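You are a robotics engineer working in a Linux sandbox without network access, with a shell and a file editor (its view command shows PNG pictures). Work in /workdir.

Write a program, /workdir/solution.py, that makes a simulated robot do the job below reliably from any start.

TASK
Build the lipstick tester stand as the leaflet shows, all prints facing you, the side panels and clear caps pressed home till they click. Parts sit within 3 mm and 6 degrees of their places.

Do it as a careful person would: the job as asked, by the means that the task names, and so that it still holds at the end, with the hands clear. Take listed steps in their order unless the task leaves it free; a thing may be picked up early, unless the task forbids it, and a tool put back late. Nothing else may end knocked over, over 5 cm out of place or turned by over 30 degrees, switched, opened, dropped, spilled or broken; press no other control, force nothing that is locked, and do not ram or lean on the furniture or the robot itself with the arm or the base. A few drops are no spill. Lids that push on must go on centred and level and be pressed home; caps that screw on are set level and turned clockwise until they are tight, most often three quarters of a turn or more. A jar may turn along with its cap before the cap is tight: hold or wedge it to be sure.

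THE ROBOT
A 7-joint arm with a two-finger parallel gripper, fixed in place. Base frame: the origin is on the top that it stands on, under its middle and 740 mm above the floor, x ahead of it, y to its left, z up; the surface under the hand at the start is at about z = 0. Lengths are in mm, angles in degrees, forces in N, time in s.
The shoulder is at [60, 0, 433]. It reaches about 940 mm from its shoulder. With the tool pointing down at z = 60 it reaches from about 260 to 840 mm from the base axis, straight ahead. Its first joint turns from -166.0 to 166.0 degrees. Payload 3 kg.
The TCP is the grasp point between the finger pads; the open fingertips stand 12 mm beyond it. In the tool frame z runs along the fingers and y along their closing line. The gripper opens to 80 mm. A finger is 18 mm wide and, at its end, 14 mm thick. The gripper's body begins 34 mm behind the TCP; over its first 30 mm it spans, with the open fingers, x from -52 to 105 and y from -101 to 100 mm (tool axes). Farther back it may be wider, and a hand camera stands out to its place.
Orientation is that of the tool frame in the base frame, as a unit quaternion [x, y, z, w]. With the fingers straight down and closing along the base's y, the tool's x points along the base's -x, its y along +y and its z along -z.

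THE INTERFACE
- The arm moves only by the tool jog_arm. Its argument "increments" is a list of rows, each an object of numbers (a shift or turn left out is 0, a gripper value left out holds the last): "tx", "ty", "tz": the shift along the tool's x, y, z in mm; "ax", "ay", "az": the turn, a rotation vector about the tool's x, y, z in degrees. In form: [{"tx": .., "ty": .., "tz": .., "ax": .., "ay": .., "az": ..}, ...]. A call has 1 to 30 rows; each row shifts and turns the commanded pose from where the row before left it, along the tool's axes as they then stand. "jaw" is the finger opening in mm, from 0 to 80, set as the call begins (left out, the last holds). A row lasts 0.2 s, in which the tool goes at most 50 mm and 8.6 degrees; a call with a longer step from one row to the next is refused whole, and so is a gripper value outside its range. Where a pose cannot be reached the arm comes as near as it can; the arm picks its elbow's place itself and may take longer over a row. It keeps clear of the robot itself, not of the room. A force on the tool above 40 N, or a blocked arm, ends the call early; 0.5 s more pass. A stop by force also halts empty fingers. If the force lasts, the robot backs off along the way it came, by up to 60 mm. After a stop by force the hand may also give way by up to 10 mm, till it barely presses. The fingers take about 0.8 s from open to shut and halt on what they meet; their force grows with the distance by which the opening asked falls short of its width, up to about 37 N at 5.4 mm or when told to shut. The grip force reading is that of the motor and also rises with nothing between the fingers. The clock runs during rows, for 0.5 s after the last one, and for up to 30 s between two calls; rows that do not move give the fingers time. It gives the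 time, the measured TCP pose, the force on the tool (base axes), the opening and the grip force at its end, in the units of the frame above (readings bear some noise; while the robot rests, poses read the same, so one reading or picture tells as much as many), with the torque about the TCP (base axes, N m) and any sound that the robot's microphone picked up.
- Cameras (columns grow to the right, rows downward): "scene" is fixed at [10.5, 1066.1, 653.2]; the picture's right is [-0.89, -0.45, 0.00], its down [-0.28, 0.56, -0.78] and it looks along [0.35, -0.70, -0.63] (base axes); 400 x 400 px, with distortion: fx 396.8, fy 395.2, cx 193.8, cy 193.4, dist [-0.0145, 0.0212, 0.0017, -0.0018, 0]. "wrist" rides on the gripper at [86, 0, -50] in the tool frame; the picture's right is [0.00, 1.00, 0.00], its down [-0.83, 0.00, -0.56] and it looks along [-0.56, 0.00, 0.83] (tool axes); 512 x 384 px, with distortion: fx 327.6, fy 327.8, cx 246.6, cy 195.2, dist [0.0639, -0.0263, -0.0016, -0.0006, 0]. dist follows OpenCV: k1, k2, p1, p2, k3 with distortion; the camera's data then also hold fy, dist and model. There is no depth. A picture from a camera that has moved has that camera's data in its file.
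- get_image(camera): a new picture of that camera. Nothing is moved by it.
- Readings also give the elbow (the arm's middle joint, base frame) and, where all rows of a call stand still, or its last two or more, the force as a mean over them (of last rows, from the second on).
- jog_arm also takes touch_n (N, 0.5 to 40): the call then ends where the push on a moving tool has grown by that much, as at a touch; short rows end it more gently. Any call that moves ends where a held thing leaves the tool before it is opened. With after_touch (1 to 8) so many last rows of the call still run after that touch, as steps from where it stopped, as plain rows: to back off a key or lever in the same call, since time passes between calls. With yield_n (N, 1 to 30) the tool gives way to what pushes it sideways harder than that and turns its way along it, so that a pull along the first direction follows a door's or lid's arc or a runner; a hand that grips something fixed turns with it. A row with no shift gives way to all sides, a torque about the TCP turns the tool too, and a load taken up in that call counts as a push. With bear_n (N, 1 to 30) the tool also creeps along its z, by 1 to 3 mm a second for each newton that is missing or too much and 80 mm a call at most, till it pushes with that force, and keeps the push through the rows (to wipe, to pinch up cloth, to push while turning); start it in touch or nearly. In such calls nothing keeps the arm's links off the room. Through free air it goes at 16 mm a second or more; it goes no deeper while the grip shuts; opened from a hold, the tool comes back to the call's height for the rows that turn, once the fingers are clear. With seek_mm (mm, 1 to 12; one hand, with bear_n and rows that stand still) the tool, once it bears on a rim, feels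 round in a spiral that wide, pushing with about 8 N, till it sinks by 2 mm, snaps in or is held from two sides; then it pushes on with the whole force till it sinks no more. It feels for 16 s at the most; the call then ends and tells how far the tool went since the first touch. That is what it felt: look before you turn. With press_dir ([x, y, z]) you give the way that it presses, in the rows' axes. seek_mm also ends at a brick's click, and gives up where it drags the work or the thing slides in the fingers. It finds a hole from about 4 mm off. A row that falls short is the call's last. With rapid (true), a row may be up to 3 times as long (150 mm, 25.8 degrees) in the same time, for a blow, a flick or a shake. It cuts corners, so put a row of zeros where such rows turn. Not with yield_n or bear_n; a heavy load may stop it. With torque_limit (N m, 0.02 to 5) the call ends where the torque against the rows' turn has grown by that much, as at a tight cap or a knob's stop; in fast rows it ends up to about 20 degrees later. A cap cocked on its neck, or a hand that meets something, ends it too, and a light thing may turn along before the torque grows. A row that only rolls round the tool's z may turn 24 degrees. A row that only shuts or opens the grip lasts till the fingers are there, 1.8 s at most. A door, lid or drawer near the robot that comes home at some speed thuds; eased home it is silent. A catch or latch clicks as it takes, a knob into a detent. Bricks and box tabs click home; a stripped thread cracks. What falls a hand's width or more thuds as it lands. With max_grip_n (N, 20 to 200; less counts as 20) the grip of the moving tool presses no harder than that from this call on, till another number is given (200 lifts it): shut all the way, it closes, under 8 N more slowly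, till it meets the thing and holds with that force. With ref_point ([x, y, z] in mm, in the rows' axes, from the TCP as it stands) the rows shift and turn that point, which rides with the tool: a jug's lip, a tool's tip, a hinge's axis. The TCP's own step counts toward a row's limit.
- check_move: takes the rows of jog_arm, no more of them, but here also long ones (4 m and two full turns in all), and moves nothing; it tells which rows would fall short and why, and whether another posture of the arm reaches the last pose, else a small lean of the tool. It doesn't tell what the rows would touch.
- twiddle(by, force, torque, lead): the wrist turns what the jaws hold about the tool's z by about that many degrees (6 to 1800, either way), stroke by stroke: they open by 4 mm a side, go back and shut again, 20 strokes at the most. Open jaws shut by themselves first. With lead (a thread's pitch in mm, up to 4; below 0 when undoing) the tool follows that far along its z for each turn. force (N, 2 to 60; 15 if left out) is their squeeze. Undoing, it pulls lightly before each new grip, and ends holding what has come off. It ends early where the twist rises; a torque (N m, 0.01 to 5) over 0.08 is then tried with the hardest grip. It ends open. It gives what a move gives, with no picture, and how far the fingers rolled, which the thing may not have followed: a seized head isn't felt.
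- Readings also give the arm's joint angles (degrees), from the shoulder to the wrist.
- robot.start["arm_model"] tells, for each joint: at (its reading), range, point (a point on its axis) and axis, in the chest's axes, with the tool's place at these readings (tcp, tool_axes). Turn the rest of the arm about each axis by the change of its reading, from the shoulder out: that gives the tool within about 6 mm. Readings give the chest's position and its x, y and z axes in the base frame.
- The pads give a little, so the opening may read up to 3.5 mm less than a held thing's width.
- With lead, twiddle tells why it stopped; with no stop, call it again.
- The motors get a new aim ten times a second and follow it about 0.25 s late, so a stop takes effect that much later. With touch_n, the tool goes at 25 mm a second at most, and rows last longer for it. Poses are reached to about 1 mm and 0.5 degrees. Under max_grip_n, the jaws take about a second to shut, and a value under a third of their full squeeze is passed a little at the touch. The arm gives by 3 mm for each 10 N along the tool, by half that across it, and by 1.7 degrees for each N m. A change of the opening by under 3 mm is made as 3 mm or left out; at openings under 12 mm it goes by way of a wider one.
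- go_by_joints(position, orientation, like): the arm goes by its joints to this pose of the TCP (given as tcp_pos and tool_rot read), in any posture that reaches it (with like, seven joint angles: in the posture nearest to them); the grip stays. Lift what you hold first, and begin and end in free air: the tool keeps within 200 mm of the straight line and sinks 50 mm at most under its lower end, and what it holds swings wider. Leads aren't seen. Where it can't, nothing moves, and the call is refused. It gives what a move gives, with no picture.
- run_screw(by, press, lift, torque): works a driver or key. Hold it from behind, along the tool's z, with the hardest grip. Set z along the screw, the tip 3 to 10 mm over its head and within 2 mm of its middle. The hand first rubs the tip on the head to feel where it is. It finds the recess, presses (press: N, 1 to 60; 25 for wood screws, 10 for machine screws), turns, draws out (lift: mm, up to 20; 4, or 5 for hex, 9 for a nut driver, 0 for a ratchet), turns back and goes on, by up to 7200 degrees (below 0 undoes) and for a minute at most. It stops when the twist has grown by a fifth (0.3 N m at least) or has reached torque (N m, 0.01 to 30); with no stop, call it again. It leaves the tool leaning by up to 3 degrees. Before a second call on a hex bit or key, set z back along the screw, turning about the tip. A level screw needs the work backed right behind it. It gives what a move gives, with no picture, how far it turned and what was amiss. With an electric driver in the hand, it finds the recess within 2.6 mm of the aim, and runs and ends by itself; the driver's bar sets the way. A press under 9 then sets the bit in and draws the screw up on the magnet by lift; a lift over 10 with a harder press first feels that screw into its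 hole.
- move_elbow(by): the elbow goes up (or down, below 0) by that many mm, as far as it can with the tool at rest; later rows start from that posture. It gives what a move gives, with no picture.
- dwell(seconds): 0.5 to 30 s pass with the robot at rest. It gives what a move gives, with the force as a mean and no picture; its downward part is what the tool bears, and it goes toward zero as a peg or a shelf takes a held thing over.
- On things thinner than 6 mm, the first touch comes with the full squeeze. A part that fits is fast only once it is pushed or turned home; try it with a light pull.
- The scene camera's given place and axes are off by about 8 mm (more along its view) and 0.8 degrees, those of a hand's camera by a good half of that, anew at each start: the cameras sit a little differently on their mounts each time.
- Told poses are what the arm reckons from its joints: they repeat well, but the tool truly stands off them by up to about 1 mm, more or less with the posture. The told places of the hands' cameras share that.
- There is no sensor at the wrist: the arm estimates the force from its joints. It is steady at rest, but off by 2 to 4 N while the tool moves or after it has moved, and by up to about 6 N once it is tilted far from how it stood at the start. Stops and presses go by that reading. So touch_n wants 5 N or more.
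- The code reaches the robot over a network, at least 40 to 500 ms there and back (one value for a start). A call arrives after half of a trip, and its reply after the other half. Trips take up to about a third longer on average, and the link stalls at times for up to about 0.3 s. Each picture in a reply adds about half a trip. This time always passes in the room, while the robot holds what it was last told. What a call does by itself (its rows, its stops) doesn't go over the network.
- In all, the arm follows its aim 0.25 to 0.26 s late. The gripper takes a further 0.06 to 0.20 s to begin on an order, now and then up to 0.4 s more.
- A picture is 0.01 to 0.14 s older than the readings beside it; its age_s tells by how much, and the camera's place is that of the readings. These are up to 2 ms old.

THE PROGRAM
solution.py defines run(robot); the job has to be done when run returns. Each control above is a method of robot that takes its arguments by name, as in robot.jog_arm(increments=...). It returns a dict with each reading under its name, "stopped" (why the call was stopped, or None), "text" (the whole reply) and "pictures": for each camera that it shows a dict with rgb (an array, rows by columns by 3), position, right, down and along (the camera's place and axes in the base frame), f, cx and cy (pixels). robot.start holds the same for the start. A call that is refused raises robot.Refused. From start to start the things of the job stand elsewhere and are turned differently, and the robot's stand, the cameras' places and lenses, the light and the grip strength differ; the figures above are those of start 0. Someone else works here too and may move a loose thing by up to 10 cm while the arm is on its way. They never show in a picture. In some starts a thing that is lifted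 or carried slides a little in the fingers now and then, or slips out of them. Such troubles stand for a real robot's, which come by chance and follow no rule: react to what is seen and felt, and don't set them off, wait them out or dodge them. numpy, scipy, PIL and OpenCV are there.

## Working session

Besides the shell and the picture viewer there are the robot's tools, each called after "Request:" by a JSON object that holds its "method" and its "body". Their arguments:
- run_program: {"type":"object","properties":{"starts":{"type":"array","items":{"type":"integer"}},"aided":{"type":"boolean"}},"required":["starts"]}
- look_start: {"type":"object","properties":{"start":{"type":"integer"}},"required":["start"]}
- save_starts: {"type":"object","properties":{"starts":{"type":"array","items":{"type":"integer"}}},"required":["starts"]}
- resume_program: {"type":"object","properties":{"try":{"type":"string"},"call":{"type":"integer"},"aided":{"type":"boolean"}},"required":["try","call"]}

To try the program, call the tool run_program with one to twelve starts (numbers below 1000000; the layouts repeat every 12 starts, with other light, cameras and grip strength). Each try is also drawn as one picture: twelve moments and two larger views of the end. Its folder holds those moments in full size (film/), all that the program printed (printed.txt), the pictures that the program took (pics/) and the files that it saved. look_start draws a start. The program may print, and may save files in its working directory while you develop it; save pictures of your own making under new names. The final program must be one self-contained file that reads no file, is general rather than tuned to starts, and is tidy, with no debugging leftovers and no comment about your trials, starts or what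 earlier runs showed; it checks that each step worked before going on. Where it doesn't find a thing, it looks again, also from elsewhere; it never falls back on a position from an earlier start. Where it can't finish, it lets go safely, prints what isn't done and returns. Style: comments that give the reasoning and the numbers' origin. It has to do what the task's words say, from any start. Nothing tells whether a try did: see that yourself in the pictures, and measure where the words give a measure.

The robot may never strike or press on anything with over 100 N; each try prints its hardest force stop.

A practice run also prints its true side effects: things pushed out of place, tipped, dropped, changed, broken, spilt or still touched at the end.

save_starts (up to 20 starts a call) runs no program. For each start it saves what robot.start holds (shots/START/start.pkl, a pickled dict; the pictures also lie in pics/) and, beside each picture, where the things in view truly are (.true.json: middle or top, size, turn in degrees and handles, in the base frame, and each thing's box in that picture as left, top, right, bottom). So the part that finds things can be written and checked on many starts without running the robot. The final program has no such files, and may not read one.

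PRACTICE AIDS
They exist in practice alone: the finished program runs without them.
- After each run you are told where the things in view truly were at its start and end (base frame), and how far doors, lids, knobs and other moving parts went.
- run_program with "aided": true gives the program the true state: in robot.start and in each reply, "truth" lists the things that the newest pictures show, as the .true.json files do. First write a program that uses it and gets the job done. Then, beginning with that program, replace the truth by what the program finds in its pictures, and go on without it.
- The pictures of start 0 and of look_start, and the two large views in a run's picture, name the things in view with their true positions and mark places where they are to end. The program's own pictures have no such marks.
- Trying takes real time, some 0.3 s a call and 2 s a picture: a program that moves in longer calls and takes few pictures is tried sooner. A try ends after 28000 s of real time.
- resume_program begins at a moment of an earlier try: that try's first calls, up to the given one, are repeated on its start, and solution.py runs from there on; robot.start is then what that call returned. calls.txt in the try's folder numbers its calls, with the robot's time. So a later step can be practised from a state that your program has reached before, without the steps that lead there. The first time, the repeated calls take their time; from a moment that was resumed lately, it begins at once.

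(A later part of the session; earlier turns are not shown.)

```bash
cd /workdir && cat src/f_job.py
```

```text
# ------------------------------------------------------------------- the job

# pose: in the plinth's frame; depth: from the rim to home; rise: where the way in begins.
Seat = namedtuple('Seat', 'kind pose depth rise')
# The leaflet's steps, with the places measured on the plinth, panels and bars.
# The white bar goes first, as the grey one would be in the hand's way, and so
# does the right panel, as a fallen one is easier to bring to the left slot.
HOLES = [shift(x - 28.5, y, z) for y, z in ((16.5, 74.5), (-39.5, 38.5)) for x in (-54, 0, 54)]
LIPSTICKS = [Seat(shade, hole, 13.5, 35) for shade, hole in zip(SHADES, HOLES)]
STEPS = [
    [Seat('panel', shift(x, -12, 8), 12, 35) for x in (66.5, -123.5)],
    [Seat('white', shift(-28.5, -39.5, 34), 22, 45)],
    [Seat('grey', shift(-28.5, 16.5, 70), 22, 45)],
    LIPSTICKS[:3],
    LIPSTICKS[3:],
    [Seat('cap', raised(hole, 35.5), 21, 55) for hole in HOLES],
    [Seat('pot', shift(111.5, -26.5, 10), 10, 30)],
    [Seat('card', shift(-28.5, 60, 6), 14, 34)],
]
CLICKING = ('panel', 'cap')


class Job:
    def __init__(self, robot):
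        self.arm = Arm(robot)
        self.scout = Scout(self.arm)
        self.planner = Planner(self.arm, self.scout)
        self.origin = None  # where the held thing was taken from

    def loose(self, kind=None):
        return [t for t in self.arm.things if t.kind in KIT and t.kind != 'tray' and not t.seat
                and kind in (None, t.kind)]

    def fitted(self, seat):
        return next((t for t in self.arm.things if t.seat is seat), None)

    def pose_of(self, seat):
        return self.scout.plinth.pose @ seat.pose

    def hosts(self, seat):
        """The lipstick that a cap goes over, which is no obstacle to the fingers round the cap."""
        return [t for t in self.arm.things if seat.kind == 'cap' and t.seat and t.kind in SHADES
                and norm(t.seat.pose[:2, 3] - seat.pose[:2, 3]) < 1]

    # ---- single moves

    def pick(self, thing, way, views):
        """Go near, see that the thing is still there, and take it. The opening
        then has to be its width, less the 3.5 mm that the pads may give."""
        arm, before, middle, (_, grasp, stance) = self.arm, thing.pose, thing.middle(), way
        arm.jaws(stance.opening)
        arm.travel(stance.start, stance.q)
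        view = self.scout.snap()
        if len(outline(thing, view, arm.bodies())[0]) > 30:
            if self.scout.refine(thing, [view]) < FOUND or norm(thing.middle() - middle) > 7:
                thing.pose = before
                if not thing.steady:
                    raise Lost(thing)
            elif thing.askew or thing.kind in ('panel', 'card'):  # one view says too little of these
                self.scout.refine(thing, views + [view])
        goal = thing.pose @ inv(before) @ stance.pose
        arm.line(goal @ shift(z=-45))
        arm.jog(goal, step=5, touch_n=9)
        if arm.is_at(goal, 2.5):
            arm.jaws(0, max_grip_n=20 if thing.kind == 'cap' else 200)  # a cap's wall is thin
        if not (arm.is_at(goal, 4) and max(grasp.width - 3.5, 1) < arm.width < grasp.width + grasp.slack + 1.5):
            arm.jaws(stance.opening)
            arm.line(goal @ shift(z=-55))
            raise Lost(thing)
        arm.held, arm.hold, arm.grip, self.origin = thing, hold_of(grasp), arm.width, goal @ inv(grasp.pose)
        arm.line(raised(goal, 20), step=15)

    def hover(self, target, rise, but=()):
        """Carry the load to above its target. Gives the stance."""
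        arm = self.arm
        grasp = Grasp(inv(arm.hold), arm.grip, 0)
        stance = self.planner.stances(arm.held, [target], [grasp], rise + arm.sag(), but)[0][0]
        if stance.pose is None:
            raise NoWay('there is no room to set it down')
        arm.travel(stance.start, stance.q)
        return stance

    def bear(self, force, **options):
        self.arm.jog(self.arm.aim, bear_n=force, press_dir=(-self.arm.pose[2, :3]).tolist(), **options)

    def press_till_click(self, forces=(23, 30)):
        """Caps click at 12 to 18 N and panels under 25 N; the force reading may be 4 N off.
        One push is always given, since a cap can click a millimetre short of home."""
        for force in forces:
            self.bear(force, still=8)
            if self.arm.clicked:
                break

    def settle_card(self, goal):
        """Let go bolt upright, the card would topple, kick its foot across the slot and
        lean by 3 degrees. So rock it forward between loose fingers, which levers its foot
        to the back wall, and then rest it against that wall at about 1 degree. The push
        for that is right to a millimetre only, so a new try makes it longer or shorter."""
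        arm, back = self.arm, self.scout.plinth.pose[:3, 1]
        push, here = (1.8, 2.5, 3.3)[arm.held.mishaps % 3], raised(goal, (arm.pose - goal)[2, 3])
        arm.jaws(6)
        arm.jog([shift(*-7 * back) @ here, shift(*push * back) @ here], step=1.5)

    def gauge_card(self, stance, depth):
        """The floor of the slot under a card that has slid in the fingers feels like its rim. So
        stand it on the flat before the slot, which also sets it square. Gives if it had slid."""
        arm, aside = self.arm, shift(*-9 * self.scout.plinth.pose[:3, 1])
        arm.line(aside @ stance.start)
        self.feel_in(raised(aside @ stance.pose, depth), 0)
        self.bear(10, still=14)
        slide = np.clip((arm.pose - stance.pose)[2, 3] - depth, -10, 30)
        arm.line(aside @ stance.start, step=10)
        arm.hold = arm.hold @ shift(z=-slide)
        return slide > 3

    def feel_in(self, goal, depth):
        """Lower the load till it touches, then ease it in: first by a push, which
        the chamfers guide, then by a spiral. Gives how high it stays, and if it is in.
        A load that has slid in the fingers touches early and stays high, but sinks as far."""
        arm = self.arm
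        arm.jog(raised(goal, -6), step=2.5, touch_n=5)
        gap = first = (arm.pose - goal)[2, 3]
        for options in (dict(still=8), dict(still=2, seek_mm=3)):
            if max(2.5, first - depth + 2.5) < gap < depth + 14 and depth:
                self.bear(12, **options)
                gap = (arm.pose - goal)[2, 3]
        return gap, -5 < gap < max(depth - 4.5, first - 0.6 * depth)

    def let_go(self, pose, opening, rise):
        arm = self.arm
        thing, arm.held = arm.held, None
        thing.pose, thing.views = pose, []
        arm.jaws(opening)
        arm.line(raised(arm.pose, rise), step=15)

    def set_down(self, rest):
        thing, stance = self.arm.held, self.hover(rest, 35)
        slotted = thing.kind in ('panel', 'card') and rest[2, 2] > 0.99  # back into the rack
        self.feel_in(stance.pose, (26 - rest[2, 3]) * slotted)
        thing.margin = 1.0
        self.let_go(rest, stance.opening, 35)
        if thing.round and 0.1 < abs(rest[2, 2]) < 0.9:  # it tips over, and may roll
            raise Lost(thing)

    def stand_is_there(self, view):
        """False if the picture shows the stand's place, but no more edges within 2 mm of it than chance gives."""
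        found = []
        for thing in self.arm.things:
            if thing is self.scout.plinth or (thing.seat and thing.kind != 'cap'):
                points, *edges = outline(thing, view, self.arm.bodies() + [self.arm.held])
                if len(points):
                    offsets, trust = find_edges(view, *edges, 4)
                    depths = norm(apply(thing.pose, points) - view.eye())
                    found += list(trust * (np.abs(offsets) * depths / view.focal[0] < 2))
        return len(found) < 60 or np.mean(found) > 0.15

    def fit_in(self, thing, seat, askew):
        """Note a part as being in its seat."""
        thing.seat, thing.pose, thing.home, thing.askew = seat, self.pose_of(seat), seat.kind not in CLICKING, askew

    def insert(self, seat):
        """Put the load into its seat, measuring the stand anew after a miss."""
        arm, thing, slid = self.arm, self.arm.held, False
        for attempt in range(3):
            if attempt and not slid:
                self.scout.check_stand()
            stance = self.hover(self.pose_of(seat), seat.rise, self.hosts(seat))
            if attempt or self.stand_is_there(self.scout.snap()):
                arm.clicked = False
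                gap, inside = self.feel_in(stance.pose, seat.depth)
                if inside:
                    if seat.kind == 'panel':
                        self.press_till_click()
                    elif seat.kind == 'cap':  # from 20 N on it slides in the fingers
                        self.press_till_click((16, 20))
                    elif seat.kind == 'card':
                        self.settle_card(stance.pose)
                    self.fit_in(thing, seat, gap > 2.5)
                    self.let_go(thing.pose, stance.opening, seat.rise)
                    thing.home |= arm.clicked
                    return
                arm.line(stance.start, step=10)
                slid = seat.kind == 'card' and self.gauge_card(stance, seat.depth)
                if attempt and seat.kind == 'cap' and gap > 35:
                    if gap < 44:  # its lid meets the lipstick's tip at 41 mm; another cap would stop it at 46
                        over = inv(thing.pose) @ flipped(thing)
                        arm.hold, self.origin = arm.hold @ over, self.origin @ over
                    break
        thing.sure = False
        raise Trouble('it does not go in')

    def deliver(self, seat):
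        """Insert the load. If it slips out right over its seat, it has most likely fallen in."""
        arm = self.arm
        try:
            self.insert(seat)
        except Lost as lost:
            over = (self.pose_of(seat) @ inv(arm.hold))[:2, 3]
            if max(norm(place[:2] - over) for place in lost.places) > 4:
                raise
            self.fit_in(lost.thing, seat, True)
            arm.line(raised(arm.pose, 20), step=15)

    def press(self, thing):
        """Press a part home with the shut fingertips, till it clicks."""
        arm = self.arm
        top = apply(thing.pose, [0, 6, 62] if thing.kind == 'panel' else [0, 0, thing.height])
        tools = np.array([shift(*top + tip_depth(lean) * Z) @ hand_down(yaw, lean)
                          for lean in (0, 10, -10) for yaw in range(0, 360, 15)])
        q, cost = arm.kin.postures(raised(tools, 20))
        room = arm.hand_room(tools, 0, [thing, *self.hosts(thing.seat)])
        free = (room > 2) & (room_around(apply(raised(tools, 6), fingers(0)), [thing]) > 3)  # a panel has a post
        cost += np.where(free, -room / 10, np.inf) + 3 * (tools[:, 2, 2] > -0.999) + np.abs(q - arm.q).max(1) / 90
        k = np.argmin(cost)
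        if not np.isfinite(cost[k]):
            raise Trouble('there is no room to press')
        arm.travel(raised(tools[k], 35))
        arm.jaws(0, max_grip_n=20)
        arm.clicked = False
        arm.jog(raised(tools[k], -3), step=2.5, touch_n=5)
        met = arm.reply['stopped'] and -1.5 < (arm.pose - tools[k])[2, 3] < thing.seat.depth
        if met:
            self.press_till_click()
        gap = (arm.pose - tools[k])[2, 3]
        arm.line(raised(tools[k], 35))
        thing.home = arm.clicked
        if not (arm.clicked or met and gap < 3):
            raise Lost(thing)

    def feel_for_cap(self, seat):
        """A clear cap that has fallen on to a lipstick is hard to see, but it stands 5 mm over the tip."""
        self.scout.check_stand()
        cap = Thing('cap', shift())
        self.fit_in(cap, seat, True)
        with suppress(Lost):
            self.press(cap)
            self.arm.things.append(cap)

    @staticmethod
    def sits(thing, target):
        """If a thing is within the task's 3 mm and 6 degrees of a pose. Only the card
        has the play to come near that, so it leaves 0.5 mm for the camera's error."""
        miss = untwist(inv(target) @ thing.pose)
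        return (norm(thing.middle() - apply(target, thing.height / 2 * Z)) < (2.5 if thing.kind == 'card' else 3)
                and (angle(thing.pose[:3, 2], Z) if thing.round else norm(miss[3:])) < 6)

    def verify(self, thing):
        """See that a part sits in its seat. A click is proof enough; if not
        even its height was felt, it takes two views to tell."""
        views = []
        for _ in range(3):
            views.append(self.scout.check_stand(thing, views))
            seen = Thing(thing.kind, thing.pose)
            seen.askew, seen.seat = thing.askew, thing.seat
            share = fit(seen, views, self.arm.bodies([thing]), *self.scout.leeway(seen))
            if (thing.home and thing.kind in CLICKING
                    or share > FOUND and self.sits(seen, thing.pose) and len(views) > thing.askew):
                thing.askew = False
                return
        if share < 0.3:
            raise Lost(thing)
        thing.seat, thing.home, thing.pose, thing.askew = None, False, seen.pose, True
        raise Trouble(f'the {thing.kind} does not sit well')

    # ---- whole parts

    def move_aside(self, thing):
        """Move a part to a free place in front of the stand."""
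        seat = min((s for step in STEPS for s in step if s.kind == thing.kind), key=lambda s: bool(self.fitted(s)))
        views = self.scout.inspect(thing)
        way, rest = self.planner.plan(thing, self.pose_of(seat), seat.rise, self.hosts(seat), -np.inf)
        self.pick(thing, way, views)
        self.set_down(rest)

    def is_barred(self, thing):
        """If the parts that are fitted before this one would keep the hand from it."""
        last = next(k for k, step in enumerate(STEPS) if any(seat.kind == thing.kind for seat in step))
        built, others = [Thing(s.kind, self.pose_of(s), 3) for step in STEPS[:last + 1] for s in step], self.loose()
        self.arm.things += built
        barred = self.planner.ease(thing, others)
        del self.arm.things[-len(built):]
        return barred > 12 and barred > self.planner.ease(thing, others) + 2

    def clear_back(self):
        """Move forward, while there is room, the parts that the stand would bar the hand from."""
        for _ in range(3):
            for thing in self.loose():
                if thing.round and not thing.cleared and thing in self.arm.things:
                    thing.cleared = not self.is_barred(thing) or self.attempt(self.move_aside, thing)
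                    if not thing.cleared and thing in self.arm.things:
                        self.make_room(thing)

    def make_room(self, thing):
        """Move a neighbour that keeps the hand from a part."""
        near = [t for t in self.loose() if t.round and t is not thing and thing.distance(t.middle()) < 140]
        near.sort(key=lambda t: (self.planner.ease(thing, [t]), thing.distance(t.middle())))
        return any(self.attempt(self.move_aside, other) for other in near[:3])

    def push_out(self, thing):
        """Push a part that lies where it can't be grasped towards the open. It may roll on, so look for it then."""
        arm, ((above, start, end), q) = self.arm, self.planner.push(thing)
        arm.jaws(0, max_grip_n=20)
        arm.travel(above, q)
        arm.jog(start, step=5, touch_n=9)
        if arm.is_at(start, 2.5):
            arm.jog(end, step=5, touch_n=12)
            arm.line(start, step=10)
        arm.line(above)
        raise Lost(thing)

    def choose(self, seat):
        """The part for a seat: one that has fallen there, else the nearest of those
        that gave least trouble. Anything else that lies on the seat is moved first."""
        while not self.loose(seat.kind):
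            self.scout.find_again(seat.kind, [])
        way_in = apply(self.pose_of(seat), Thing(seat.kind, shift()).skin(5))
        there = [t for t in self.loose() if t.distance(np.vstack([way_in, way_in + seat.rise * Z])).min() < 2]
        thing = min(self.loose(seat.kind), key=lambda t: (t not in there, t.mishaps, norm(t.middle())))
        for other in there:
            if other is not thing:
                self.move_aside(other)
        return thing

    def mount(self, seat, again):
        """Bring one part to its seat, if need be by way of the table, and make it fast."""
        if again and seat.kind == 'cap' and not self.fitted(seat):
            self.feel_for_cap(seat)
        thing = self.fitted(seat)
        if not thing:
            thing = self.choose(seat)
            thing.mishaps += 1
            for limit in (9, 25, np.inf):
                views = self.scout.inspect(thing)
                target = self.pose_of(seat)
                if self.sits(thing, target):  # it was only lost from sight
                    self.fit_in(thing, seat, True)
                    break
                try:
                    way, rest = self.planner.plan(thing, target, seat.rise, self.hosts(seat), limit)
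                except NoWay:
                    if thing.mishaps > 1 and not self.make_room(thing):
                        if thing.lying() and not self.planner.ways(thing):
                            self.push_out(thing)
                    raise
                self.pick(thing, way, views)
                if rest is target:
                    self.deliver(seat)
                    break
                self.set_down(rest)
        if not thing.home:
            self.press(thing)
        if seat.kind != 'cap' or not thing.home:
            self.verify(thing)

    def recover(self, lost):
        """Find a lost thing at once, for till then it is an unknown obstacle."""
        old, arm = lost.thing, self.arm
        arm.jog(raised(arm.pose, 3))  # a drop may be told only now, and would end the next move
        new = self.scout.find_again(old.kind, lost.places)
        new.mishaps, new.steady = old.mishaps, norm(new.middle() - old.middle()) < 4

    def attempt(self, action, *arguments):
        """Do something; if it goes wrong, get the hand free and find what is lost. Gives if it worked."""
        arm = self.arm
        try:
            action(*arguments)
            return True
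        except Lost as lost:
            print(f'Looking again: {lost}.')
            arm.things.remove(lost.thing)
            self.attempt(self.recover, lost)
        except (Trouble, arm.robot.Refused, ValueError, IndexError) as trouble:  # the last two from empty pictures
            print(f'Trying again: {trouble}.')
            if arm.held and action not in (self.set_down, self.give_up_load):
                if not self.attempt(self.set_down, self.origin) and arm.held:
                    self.attempt(self.give_up_load)
        return False

    def give_up_load(self):
        """Lower the load on to whatever is under it, and open."""
        arm, thing = self.arm, self.arm.held
        arm.jog(raised(arm.pose, 15))  # it may be pressing on something already
        arm.jog(raised(arm.pose, 15 - arm.pose[2, 3]), step=5, touch_n=6)
        self.let_go(arm.pose @ arm.hold, arm.grip + 12, 40)
        raise Lost(thing)

    def build(self):
        """Take the steps in order, each only once the one before is done. Gives the seats that stay empty."""
        if not any(self.attempt(self.scout.survey) for _ in range(3)):
            return [seat for step in STEPS for seat in step]
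        for step in STEPS:
            self.clear_back()
            todo = list(step)
            for again in range(10):
                todo = [seat for seat in todo if not self.attempt(self.mount, seat, again)]
            if todo:
                break
        return [seat for step in STEPS for seat in step if not (self.fitted(seat) and self.fitted(seat).home)]


def run(robot):
    job = Job(robot)
    left = job.build()
    if job.scout.plinth:
        job.attempt(job.scout.stand_back)
    print('Not done: ' + ', '.join(seat.kind for seat in left) if left else 'The stand is built.')
```

Request:
{"method": "run_program", "body": {"starts": [116,117,118,119,120,121,122,123]}}

```text
start 116: the program ran to its end; ended at 1136 s after 703 calls; force stops 0; side effects: none; picture: runs/067_start116/film.png
truly, at the start (base frame, mm): lipstick stand plinth middle [574.0, 61.0, 10.0], turned -132.0 degrees; white tier bar middle [348.0, 247.0, 9.0], turned -64.0 degrees; ruby tester lipstick middle [799.0, 150.0, 38.0], turned -147.0 degrees; coral tester lipstick middle [873.0, 215.0, 38.0], turned 163.0 degrees; peony tester lipstick middle [735.0, 74.0, 38.0], turned -136.0 degrees; grey tier bar middle [244.0, 83.0, 9.0], turned 34.0 degrees; violet tester lipstick middle [437.0, 108.0, 38.0], turned -81.0 degrees; cocoa tester lipstick middle [498.0, 392.0, 38.0], turned 115.0 degrees; sand tester lipstick middle [520.0, 222.0, 38.0], turned 37.0 degrees; header card middle [406.0, -155.0, 104.0], turned -139.0 degrees; applicator pot middle [496.0, -224.0, 27.0], turned -2.0 degrees; stepped side panel middle [366.0, -48.0, 58.0], turned -139.0 degrees; stepped side panel middle [306.0, -101.0, 58.0], turned -139.0 degrees; clear lipstick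 cap middle [499.0, 160.0, 11.0], turned -117.0 degrees; clear lipstick cap middle [730.0, 271.0, 27.0], turned -135.0 degrees; clear lipstick cap middle [553.0, 296.0, 11.0], turned 154.0 degrees
truly, at the end (base frame, mm): lipstick stand plinth middle [572.0, 60.0, 10.0], turned -133.0 degrees; white tier bar middle [562.0, 108.0, 43.0], turned -133.0 degrees; ruby tester lipstick middle [600.0, 149.0, 76.0], turned 157.0 degrees; coral tester lipstick middle [562.0, 108.0, 76.0], turned 127.0 degrees; peony tester lipstick middle [525.0, 68.0, 76.0], turned 54.0 degrees; grey tier bar middle [603.0, 70.0, 79.0], turned -133.0 degrees; violet tester lipstick middle [641.0, 111.0, 112.0], turned 101.0 degrees; cocoa tester lipstick middle [604.0, 70.0, 112.0], turned 124.0 degrees; sand tester lipstick middle [567.0, 30.0, 112.0], turned 60.0 degrees; header card middle [406.0, -155.0, 104.0], turned -139.0 degrees; applicator pot middle [496.0, -224.0, 27.0], turned -2.0 degrees; stepped side panel middle [646.0, 159.0, 50.0], turned -133.0 degrees; stepped side panel middle [518.0, 19.0, 50.0], turned -132.0 degrees; clear lipstick cap middle [641.0, 111.0, 132.0], turned 32.0 degrees; clear lipstick cap middle [730.0, 271.0, 27.0], turned -135.0 degrees; clear lipstick cap middle [604.0, 70.0, 132.0], turned -57.0 degrees
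Looking again: the cap is not where it should be.
Trying again: no grasp of the cap has room.
Trying again: no grasp of the cap has room.
Trying again: no grasp of the cap has room.
Trying again: no grasp of the cap has room.
Trying again: no grasp of the cap has room.
Trying again: no grasp of the cap has room.
Trying again: no grasp of the cap has room.
Trying again: no grasp of the cap has room.
Trying again: no grasp of the cap has room.
Not done: cap, pot, card

start 117: the program ran to its end; ended at 1025 s after 634 calls; force stops 0; side effects: none; picture: runs/067_start117/film.png
truly, at the start (base frame, mm): lipstick stand plinth middle [447.0, -331.0, 10.0], turned 180.0 degrees; white tier bar middle [418.0, -118.0, 9.0], turned 178.0 degrees; ruby tester lipstick middle [693.0, -38.0, 38.0], turned 80.0 degrees; coral tester lipstick middle [622.0, -156.0, 38.0], turned -180.0 degrees; peony tester lipstick middle [467.0, -28.0, 38.0], turned -63.0 degrees; grey tier bar middle [396.0, -199.0, 9.0], turned 173.0 degrees; violet tester lipstick middle [551.0, -179.0, 38.0], turned -73.0 degrees; cocoa tester lipstick middle [603.0, -204.0, 38.0], turned -25.0 degrees; sand tester lipstick middle [689.0, -405.0, 38.0], turned -99.0 degrees; header card middle [138.0, -390.0, 104.0], turned 179.0 degrees; applicator pot middle [261.0, -25.0, 27.0], turned -179.0 degrees; stepped side panel middle [180.0, -284.0, 58.0], turned 179.0 degrees; stepped side panel middle [100.0, -282.0, 58.0], turned 179.0 degrees; clear lipstick cap middle [815.0, -264.0, 11.0], turned -125.0 degrees; clear lipstick cap middle [567.0, -444.0, 11.0], turned 7.0 degrees; clear lipstick cap middle [629.0, -391.0, 11.0], turned -32.0 degrees
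truly, at the end (base frame, mm): lipstick stand plinth middle [446.0, -331.0, 10.0], turned 180.0 degrees; white tier bar middle [475.0, -291.0, 43.0], turned 180.0 degrees; ruby tester lipstick middle [530.0, -292.0, 76.0], turned 92.0 degrees; coral tester lipstick middle [475.0, -291.0, 76.0], turned -54.0 degrees; peony tester lipstick middle [421.0, -291.0, 76.0], turned 83.0 degrees; grey tier bar middle [475.0, -348.0, 79.0], turned 180.0 degrees; violet tester lipstick middle [530.0, -348.0, 112.0], turned -132.0 degrees; cocoa tester lipstick middle [475.0, -348.0, 112.0], turned -51.0 degrees; sand tester lipstick middle [420.0, -348.0, 112.0], turned 18.0 degrees; header card middle [475.0, -392.0, 106.0], turned 180.0 degrees; applicator pot middle [335.0, -305.0, 37.0], turned -26.0 degrees; stepped side panel middle [570.0, -319.0, 50.0], turned -180.0 degrees; stepped side panel middle [380.0, -319.0, 50.0], turned 180.0 degrees; clear lipstick cap middle [421.0, -291.0, 96.0], turned 91.0 degrees; clear lipstick cap middle [475.0, -348.0, 132.0], turned -89.0 degrees; clear lipstick cap middle [420.0, -348.0, 132.0], turned -90.0 degrees
The stand is built.

start 118: the program ran to its end; ended at 1089 s after 632 calls; force stops 0; side effects: none; picture: runs/067_start118/film.png
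truly, at the start (base frame, mm): lipstick stand plinth middle [501.0, -29.0, 10.0], turned -137.0 degrees; white tier bar middle [233.0, 122.0, 9.0], turned -128.0 degrees; ruby tester lipstick middle [734.0, 120.0, 38.0], turned 172.0 degrees; coral tester lipstick middle [476.0, 179.0, 38.0], turned 65.0 degrees; peony tester lipstick middle [635.0, -49.0, 38.0], turned -54.0 degrees; grey tier bar middle [419.0, 49.0, 9.0], turned -133.0 degrees; violet tester lipstick middle [511.0, 211.0, 38.0], turned 90.0 degrees; cocoa tester lipstick middle [563.0, 351.0, 38.0], turned 93.0 degrees; sand tester lipstick middle [824.0, 88.0, 38.0], turned 85.0 degrees; header card middle [354.0, -259.0, 104.0], turned -126.0 degrees; applicator pot middle [254.0, -8.0, 27.0], turned -150.0 degrees; stepped side panel middle [291.0, -164.0, 58.0], turned -126.0 degrees; stepped side panel middle [244.0, -229.0, 58.0], turned -126.0 degrees; clear lipstick cap middle [688.0, 64.0, 11.0], turned -144.0 degrees; clear lipstick cap middle [644.0, 418.0, 11.0], turned -169.0 degrees; clear lipstick cap middle [372.0, 252.0, 11.0], turned 46.0 degrees
truly, at the end (base frame, mm): lipstick stand plinth middle [501.0, -29.0, 10.0], turned -137.0 degrees; white tier bar middle [495.0, 20.0, 43.0], turned -137.0 degrees; ruby tester lipstick middle [536.0, 57.0, 76.0], turned -122.0 degrees; coral tester lipstick middle [496.0, 20.0, 76.0], turned -173.0 degrees; peony tester lipstick middle [456.0, -17.0, 76.0], turned -50.0 degrees; grey tier bar middle [534.0, -21.0, 79.0], turned -137.0 degrees; violet tester lipstick middle [574.0, 16.0, 112.0], turned 72.0 degrees; cocoa tester lipstick middle [534.0, -21.0, 112.0], turned 49.0 degrees; sand tester lipstick middle [494.0,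 -59.0, 112.0], turned -58.0 degrees; header card middle [564.0, -55.0, 106.0], turned -137.0 degrees; applicator pot middle [402.0, -85.0, 37.0], turned 109.0 degrees; stepped side panel middle [444.0, -65.0, 50.0], turned -137.0 degrees; stepped side panel middle [583.0, 65.0, 50.0], turned -137.0 degrees; clear lipstick cap middle [494.0, -59.0, 132.0], turned -83.0 degrees; clear lipstick cap middle [496.0, 20.0, 96.0], turned 148.0 degrees; clear lipstick cap middle [574.0, 16.0, 132.0], turned -4.0 degrees
The stand is built.

start 119: the program ran to its end; ended at 1402 s after 726 calls; force stops 0; side effects: none; picture: runs/067_start119/film.png
truly, at the start (base frame, mm): lipstick stand plinth middle [371.0, 341.0, 10.0], turned -88.0 degrees; white tier bar middle [230.0, 285.0, 9.0], turned -98.0 degrees; ruby tester lipstick middle [54.0, 499.0, 38.0], turned -105.0 degrees; coral tester lipstick middle [480.0, 723.0, 38.0], turned -117.0 degrees; peony tester lipstick middle [514.0, 681.0, 38.0], turned -8.0 degrees; grey tier bar middle [89.0, 289.0, 9.0], turned -93.0 degrees; violet tester lipstick middle [445.0, 530.0, 38.0], turned 55.0 degrees; cocoa tester lipstick middle [179.0, 706.0, 38.0], turned -72.0 degrees; sand tester lipstick middle [378.0, 516.0, 38.0], turned 67.0 degrees; header card middle [461.0, 80.0, 104.0], turned -92.0 degrees; applicator pot middle [181.0, 463.0, 27.0], turned -13.0 degrees; stepped side panel middle [355.0, 123.0, 58.0], turned -92.0 degrees; stepped side panel middle [353.0, 43.0, 58.0], turned -92.0 degrees; clear lipstick cap middle [314.0, 695.0, 10.0], turned 91.0 degrees; clear lipstick cap middle [250.0, 438.0, 11.0], turned -160.0 degrees; clear lipstick cap middle [237.0, 714.0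, 11.0], turned -54.0 degrees
truly, at the end (base frame, mm): lipstick stand plinth middle [371.0, 341.0, 10.0], turned -88.0 degrees; white tier bar middle [330.0, 369.0, 43.0], turned -88.0 degrees; ruby tester lipstick middle [329.0, 424.0, 76.0], turned -70.0 degrees; coral tester lipstick middle [330.0, 369.0, 76.0], turned -138.0 degrees; peony tester lipstick middle [332.0, 314.0, 76.0], turned 5.0 degrees; grey tier bar middle [386.0, 371.0, 79.0], turned -88.0 degrees; violet tester lipstick middle [385.0, 426.0, 112.0], turned -51.0 degrees; cocoa tester lipstick middle [386.0, 371.0, 112.0], turned -17.0 degrees; sand tester lipstick middle [388.0, 316.0, 112.0], turned 47.0 degrees; header card middle [431.0, 372.0, 106.0], turned -88.0 degrees; applicator pot middle [348.0, 228.0, 37.0], turned -29.0 degrees; stepped side panel middle [355.0, 464.0, 50.0], turned -88.0 degrees; stepped side panel middle [361.0, 274.0, 50.0], turned -88.0 degrees; clear lipstick cap middle [330.0, 369.0, 96.0], turned -178.0 degrees; clear lipstick cap middle [385.0, 426.0, 132.0], turned 61.0 degrees; clear lipstick cap middle [388.0, 316.0, 132.0], turned 17.0 degrees
Looking again: the cap is not where it should be.
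The stand is built.

start 120: the program ran to its end; ended at 1266 s after 736 calls; force stops 0; side effects: none; picture: runs/067_start120/film.png
truly, at the start (base frame, mm): lipstick stand plinth middle [381.0, 347.0, 10.0], turned -90.0 degrees; white tier bar middle [198.0, 327.0, 9.0], turned -88.0 degrees; ruby tester lipstick middle [164.0, 555.0, 38.0], turned 131.0 degrees; coral tester lipstick middle [135.0, 652.0, 38.0], turned 151.0 degrees; peony tester lipstick middle [482.0, 523.0, 38.0], turned -24.0 degrees; grey tier bar middle [255.0, 350.0, 9.0], turned -90.0 degrees; violet tester lipstick middle [76.0, 707.0, 38.0], turned 88.0 degrees; cocoa tester lipstick middle [434.0, 534.0, 38.0], turned 35.0 degrees; sand tester lipstick middle [280.0, 711.0, 38.0], turned -133.0 degrees; header card middle [383.0, 53.0, 104.0], turned -91.0 degrees; applicator pot middle [141.0, 489.0, 27.0], turned 25.0 degrees; stepped side panel middle [277.0, 96.0, 58.0], turned -91.0 degrees; stepped side panel middle [275.0, 16.0, 58.0], turned -91.0 degrees; clear lipstick cap middle [130.0, 401.0, 11.0], turned 172.0 degrees; clear lipstick cap middle [482.0, 402.0, 11.0], turned -71.0 degrees; clear lipstick cap middle [534.0, 572.0, 11.0], turned -161.0 degrees
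truly, at the end (base frame, mm): lipstick stand plinth middle [381.0, 347.0, 10.0], turned -90.0 degrees; white tier bar middle [341.0, 375.0, 43.0], turned -90.0 degrees; ruby tester lipstick middle [341.0, 431.0, 76.0], turned 137.0 degrees; coral tester lipstick middle [341.0, 376.0, 76.0], turned 177.0 degrees; peony tester lipstick middle [341.0, 321.0, 76.0], turned -170.0 degrees; grey tier bar middle [397.0, 375.0, 79.0], turned -90.0 degrees; violet tester lipstick middle [398.0, 430.0, 112.0], turned 94.0 degrees; cocoa tester lipstick middle [398.0, 375.0, 112.0], turned -25.0 degrees; sand tester lipstick middle [398.0, 321.0, 112.0], turned -132.0 degrees; header card middle [442.0, 376.0, 106.0], turned -90.0 degrees; applicator pot middle [354.0, 235.0, 37.0], turned -76.0 degrees; stepped side panel middle [369.0, 470.0, 50.0], turned -90.0 degrees; stepped side panel middle [369.0, 280.0, 50.0], turned -90.0 degrees; clear lipstick cap middle [398.0, 430.0, 132.0], turned 60.0 degrees; clear lipstick cap middle [341.0, 431.0, 96.0], turned 105.0 degrees; clear lipstick cap middle [341.0, 376.0, 96.0], turned -180.0 degrees
Trying again: the card does not sit well.
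The stand is built.

start 121: the program ran to its end; ended at 3184 s after 1738 calls; force stops 0; side effects: none; picture: runs/067_start121/film.png
truly, at the start (base frame, mm): lipstick stand plinth middle [585.0, 46.0, 10.0], turned -135.0 degrees; white tier bar middle [383.0, 232.0, 9.0], turned -18.0 degrees; ruby tester lipstick middle [594.0, 228.0, 38.0], turned 79.0 degrees; coral tester lipstick middle [700.0, -1.0, 38.0], turned -9.0 degrees; peony tester lipstick middle [836.0, 217.0, 38.0], turned -93.0 degrees; grey tier bar middle [480.0, 122.0, 9.0], turned -135.0 degrees; violet tester lipstick middle [457.0, 391.0, 38.0], turned -144.0 degrees; cocoa tester lipstick middle [492.0, 297.0, 38.0], turned -35.0 degrees; sand tester lipstick middle [885.0, 266.0, 38.0], turned -69.0 degrees; header card middle [394.0, -154.0, 104.0], turned -136.0 degrees; applicator pot middle [316.0, 126.0, 27.0], turned 100.0 degrees; stepped side panel middle [350.0, -49.0, 58.0], turned -136.0 degrees; stepped side panel middle [292.0, -104.0, 58.0], turned -136.0 degrees; clear lipstick cap middle [548.0, 260.0, 11.0], turned 43.0 degrees; clear lipstick cap middle [505.0, 451.0, 11.0], turned -152.0 degrees; clear lipstick cap middle [579.0, 436.0, 11.0], turned -147.0 degrees
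truly, at the end (base frame, mm): lipstick stand plinth middle [585.0, 47.0, 10.0], turned -135.0 degrees; white tier bar middle [666.0, 169.0, 59.0], turned -135.0 degrees; ruby tester lipstick middle [616.0, 239.0, 17.0], turned 119.0 degrees; coral tester lipstick middle [533.0, 63.0, 31.0], turned 135.0 degrees; peony tester lipstick middle [556.0, 36.0, 58.0], turned 171.0 degrees; grey tier bar middle [617.0, 56.0, 79.0], turned -135.0 degrees; violet tester lipstick middle [657.0, 95.0, 112.0], turned -1.0 degrees; cocoa tester lipstick middle [618.0, 56.0, 112.0], turned 122.0 degrees; sand tester lipstick middle [579.0, 17.0, 112.0], turned 124.0 degrees; header card middle [394.0, -154.0, 104.0], turned -136.0 degrees; applicator pot middle [316.0, 126.0, 27.0], turned 100.0 degrees; stepped side panel middle [664.0, 143.0, 50.0], turned -135.0 degrees; stepped side panel middle [530.0, 8.0, 50.0], turned -135.0 degrees; clear lipstick cap middle [548.0, 260.0, 11.0], turned 43.0 degrees; clear lipstick cap middle [505.0, 451.0, 11.0], turned -152.0 degrees; clear lipstick cap middle [579.0, 436.0, 11.0], turned -147.0 degrees
Trying again: a move was refused (it found no way there; nothing moved).
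Trying again: it does not go in.
Trying again: it does not go in.
Looking again: the coral is not where it should be.
Trying again: the coral is not to be seen.
Looking again: the peony is not where it should be.
Trying again: it does not go in.
Trying again: the coral is not to be seen.
Looking again: the peony is not where it should be.
Trying again: it does not go in.
Trying again: the coral is not to be seen.
Looking again: the peony is not where it should be.
Trying again: it does not go in.
Trying again: the coral is not to be seen.
Looking again: the peony is not where it should be.
Trying again: it does not go in.
Trying again: the coral is not to be seen.
Looking again: the peony is not where it should be.
Trying again: it does not go in.
Trying again: the coral is not to be seen.
Looking again: the peony is not where it should be.
Trying again: it does not go in.
Looking again: the ruby is not where it should be.
Trying again: the coral is not to be seen.
Looking again: the peony is not where it should be.
Trying again: the peony is not to be seen.
Looking again: the ruby is not where it should be.
Trying again: the coral is not to be seen.
Trying again: the peony is not to be seen.
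Looking again: the ruby is not where it should be.
Trying again: the coral is not to be seen.
Trying again: the peony is not to be seen.
Looking again: the ruby is not where it should be.
Trying again: the coral is not to be seen.
Trying again: the peony is not to be seen.
Not done: ruby, coral, peony, cap, cap, cap, cap, cap, cap, pot, card

start 122: the program ran to its end; ended at 1325 s after 732 calls; force stops 0; side effects: none; picture: runs/067_start122/film.png
truly, at the start (base frame, mm): lipstick stand plinth middle [597.0, 91.0, 10.0], turned -141.0 degrees; white tier bar middle [460.0, 253.0, 9.0], turned -132.0 degrees; ruby tester lipstick middle [469.0, 470.0, 38.0], turned 7.0 degrees; coral tester lipstick middle [890.0, 231.0, 38.0], turned -159.0 degrees; peony tester lipstick middle [796.0, 230.0, 38.0], turned -130.0 degrees; grey tier bar middle [525.0, 202.0, 9.0], turned -130.0 degrees; violet tester lipstick middle [840.0, 272.0, 38.0], turned 134.0 degrees; cocoa tester lipstick middle [803.0, 179.0, 38.0], turned 31.0 degrees; sand tester lipstick middle [398.0, 313.0, 38.0], turned -55.0 degrees; header card middle [431.0, -134.0, 104.0], turned -137.0 degrees; applicator pot middle [323.0, 251.0, 27.0], turned 19.0 degrees; stepped side panel middle [388.0, -28.0, 58.0], turned -137.0 degrees; stepped side panel middle [329.0, -82.0, 58.0], turned -137.0 degrees; clear lipstick cap middle [546.0, 507.0, 11.0], turned 82.0 degrees; clear lipstick cap middle [612.0, 320.0, 11.0], turned 153.0 degrees; clear lipstick cap middle [620.0, 526.0, 11.0], turned -122.0 degrees
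truly, at the end (base frame, mm): lipstick stand plinth middle [597.0, 91.0, 10.0], turned -141.0 degrees; white tier bar middle [594.0, 140.0, 43.0], turned -141.0 degrees; ruby tester lipstick middle [637.0, 175.0, 76.0], turned 109.0 degrees; coral tester lipstick middle [595.0, 140.0, 76.0], turned -154.0 degrees; peony tester lipstick middle [552.0, 105.0, 76.0], turned 56.0 degrees; grey tier bar middle [630.0, 97.0, 79.0], turned -141.0 degrees; violet tester lipstick middle [672.0, 131.0, 112.0], turned -50.0 degrees; cocoa tester lipstick middle [630.0, 96.0, 112.0], turned 73.0 degrees; sand tester lipstick middle [588.0, 61.0, 112.0], turned -100.0 degrees; header card middle [658.0, 62.0, 106.0], turned -141.0 degrees; applicator pot middle [494.0, 41.0, 37.0], turned 42.0 degrees; stepped side panel middle [685.0, 179.0, 50.0], turned -141.0 degrees; stepped side panel middle [538.0, 58.0, 50.0], turned -140.0 degrees; clear lipstick cap middle [588.0, 61.0, 132.0], turned -79.0 degrees; clear lipstick cap middle [630.0, 96.0, 132.0], turned -49.0 degrees; clear lipstick cap middle [637.0, 175.0, 96.0], turned 40.0 degrees
Looking again: the ruby is not where it should be.
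Looking again: the cap is not where it should be.
The stand is built.

start 123: the program ran to its end; ended at 1675 s after 964 calls; force stops 0; side effects: none; picture: runs/067_start123/film.png
truly, at the start (base frame, mm): lipstick stand plinth middle [349.0, -391.0, 10.0], turned -180.0 degrees; white tier bar middle [331.0, -165.0, 9.0], turned 175.0 degrees; ruby tester lipstick middle [713.0, -215.0, 38.0], turned 89.0 degrees; coral tester lipstick middle [485.0, -237.0, 38.0], turned 149.0 degrees; peony tester lipstick middle [546.0, -178.0, 38.0], turned 90.0 degrees; grey tier bar middle [308.0, -252.0, 9.0], turned 178.0 degrees; violet tester lipstick middle [622.0, -468.0, 38.0], turned -132.0 degrees; cocoa tester lipstick middle [686.0, -534.0, 38.0], turned 87.0 degrees; sand tester lipstick middle [490.0, -123.0, 38.0], turned 171.0 degrees; header card middle [78.0, -364.0, 104.0], turned 179.0 degrees; stepped side panel middle [119.0, -258.0, 58.0], turned 179.0 degrees; stepped side panel middle [39.0, -257.0, 58.0], turned 179.0 degrees; clear lipstick cap middle [732.0, -314.0, 11.0], turned -35.0 degrees; clear lipstick cap middle [541.0, -460.0, 11.0], turned 16.0 degrees; clear lipstick cap middle [613.0, -119.0, 11.0], turned 46.0 degrees; clear lipstick cap middle [691.0, -483.0, 11.0], turned 2.0 degrees
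truly, at the end (base frame, mm): lipstick stand plinth middle [349.0, -391.0, 10.0], turned -180.0 degrees; white tier bar middle [378.0, -351.0, 43.0], turned -180.0 degrees; ruby tester lipstick middle [433.0, -351.0, 76.0], turned 143.0 degrees; coral tester lipstick middle [379.0, -351.0, 76.0], turned -96.0 degrees; peony tester lipstick middle [323.0, -352.0, 76.0], turned -120.0 degrees; grey tier bar middle [378.0, -407.0, 79.0], turned -180.0 degrees; violet tester lipstick middle [433.0, -408.0, 112.0], turned -163.0 degrees; cocoa tester lipstick middle [378.0, -408.0, 112.0], turned -116.0 degrees; sand tester lipstick middle [324.0, -408.0, 112.0], turned -89.0 degrees; header card middle [379.0, -452.0, 106.0], turned -180.0 degrees; applicator pot middle [238.0, -365.0, 37.0], turned -142.0 degrees; stepped side panel middle [473.0, -378.0, 50.0], turned -180.0 degrees; stepped side panel middle [283.0, -379.0, 50.0], turned -179.0 degrees; clear lipstick cap middle [379.0, -351.0, 96.0], turned 105.0 degrees; clear lipstick cap middle [324.0, -408.0, 132.0], turned 90.0 degrees; clear lipstick cap middle [378.0, -408.0, 132.0], turned -89.0 degrees
Looking again: the panel is not where it should be.
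Looking again: the grey is not where it should be.
Looking again: the cap is not where it should be.
Looking again: the cap is not where it should be.
Trying again: it does not go in.
Looking again: the cap is not where it should be.
The stand is built.
```

```bash
cd /workdir && cat lg.py | head -20; cat sheet2.py | head -20; head -5 runs/067_start121/calls.txt; grep -n "refus" runs/067_start121/calls.txt | head; ls runs/067_start121; cat why.sh tr.sh
```

```text
import sys; from dev import *; import numpy as np
L=readlog(sys.argv[1])
for n,name,k,r,tag in L[int(sys.argv[2]):int(sys.argv[3])]:
    if name=='get_image': print(n,'img',tag); continue
    k=dict(k); inc=k.pop('increments',[]); s=np.sum([[row.get(a,0) for a in('tx','ty','tz','ax','ay','az')] for row in inc],0).round(1) if inc else ''
    k.pop('orientation',0)
    print(n,name,len(inc),s,{a:np.round(b,1).tolist() for a,b in k.items()},'->',r['tcp_pos'],r['ft_force'],r['width'],r['time'],r['stopped'],r['joint angles'] if len(sys.argv)>4 else '',{a:r[a] for a in r if a not in('stopped','text','time','tcp_pos','tool_rot','ft_force','torque','width','finger_force','joint angles','elbow','chest position','chest axes','pictures','truth',"joints allow a turn about the tool's z of",'mean force')})
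import sys, glob, os
from PIL import Image, ImageDraw
d=sys.argv[1]; a,b=int(sys.argv[2]),int(sys.argv[3]); cols=int(sys.argv[4]); sc=float(sys.argv[5]) if len(sys.argv)>5 else 1
fs=sorted(glob.glob(d+'/pics/*wrist.png'))[a:b or None]
ims=[]
for w in fs:
    im=Image.open(w).convert('RGB'); im=im.resize((int(im.width*sc),int(im.height*sc))); ImageDraw.Draw(im).text((5,5),os.path.basename(w),fill=(255,0,0))
    ims.append(im)
W,H=ims[0].size
rows=(len(ims)+cols-1)//cols
S=Image.new('RGB',(W*cols,H*rows))
for i,im in enumerate(ims): S.paste(im,((i%cols)*W,(i//cols)*H))
S.save('/tmp/sheet.png')
1 1.0 s jog_arm
2 2.6 s jog_arm
3 2.8 s get_image
4 4.9 s go_by_joints
5 5.8 s jog_arm
calls.txt
film
film.png
pics
printed.txt
solution.py
# context of each trouble in a run: why.sh DIR [lines before] [after]
grep -v '> inspect\|> check_stand\|facing\|there V[0-9]* -> True\|> overview\|! mount\|is_barred' $1/trace.txt | grep -B${2:-4} -A${3:-4} ' ! ' | sed 's/  */ /g' | cut -c1-${4:-160}
# short trace: tr.sh DIR from to
awk -v a=${2:-0} -v b=${3:-99999} '$1>=a && $1<=b' $1/trace.txt | grep -v ' fit \| refine \|facing\|> inspect\|> pick\|> check_stand\|gauge V[0-9]* -> False\|there V[0-9]* -> True\|> verify\|> insert\|> overview' | sed 's/  */ /g' | cut -c1-${4:-150}
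```

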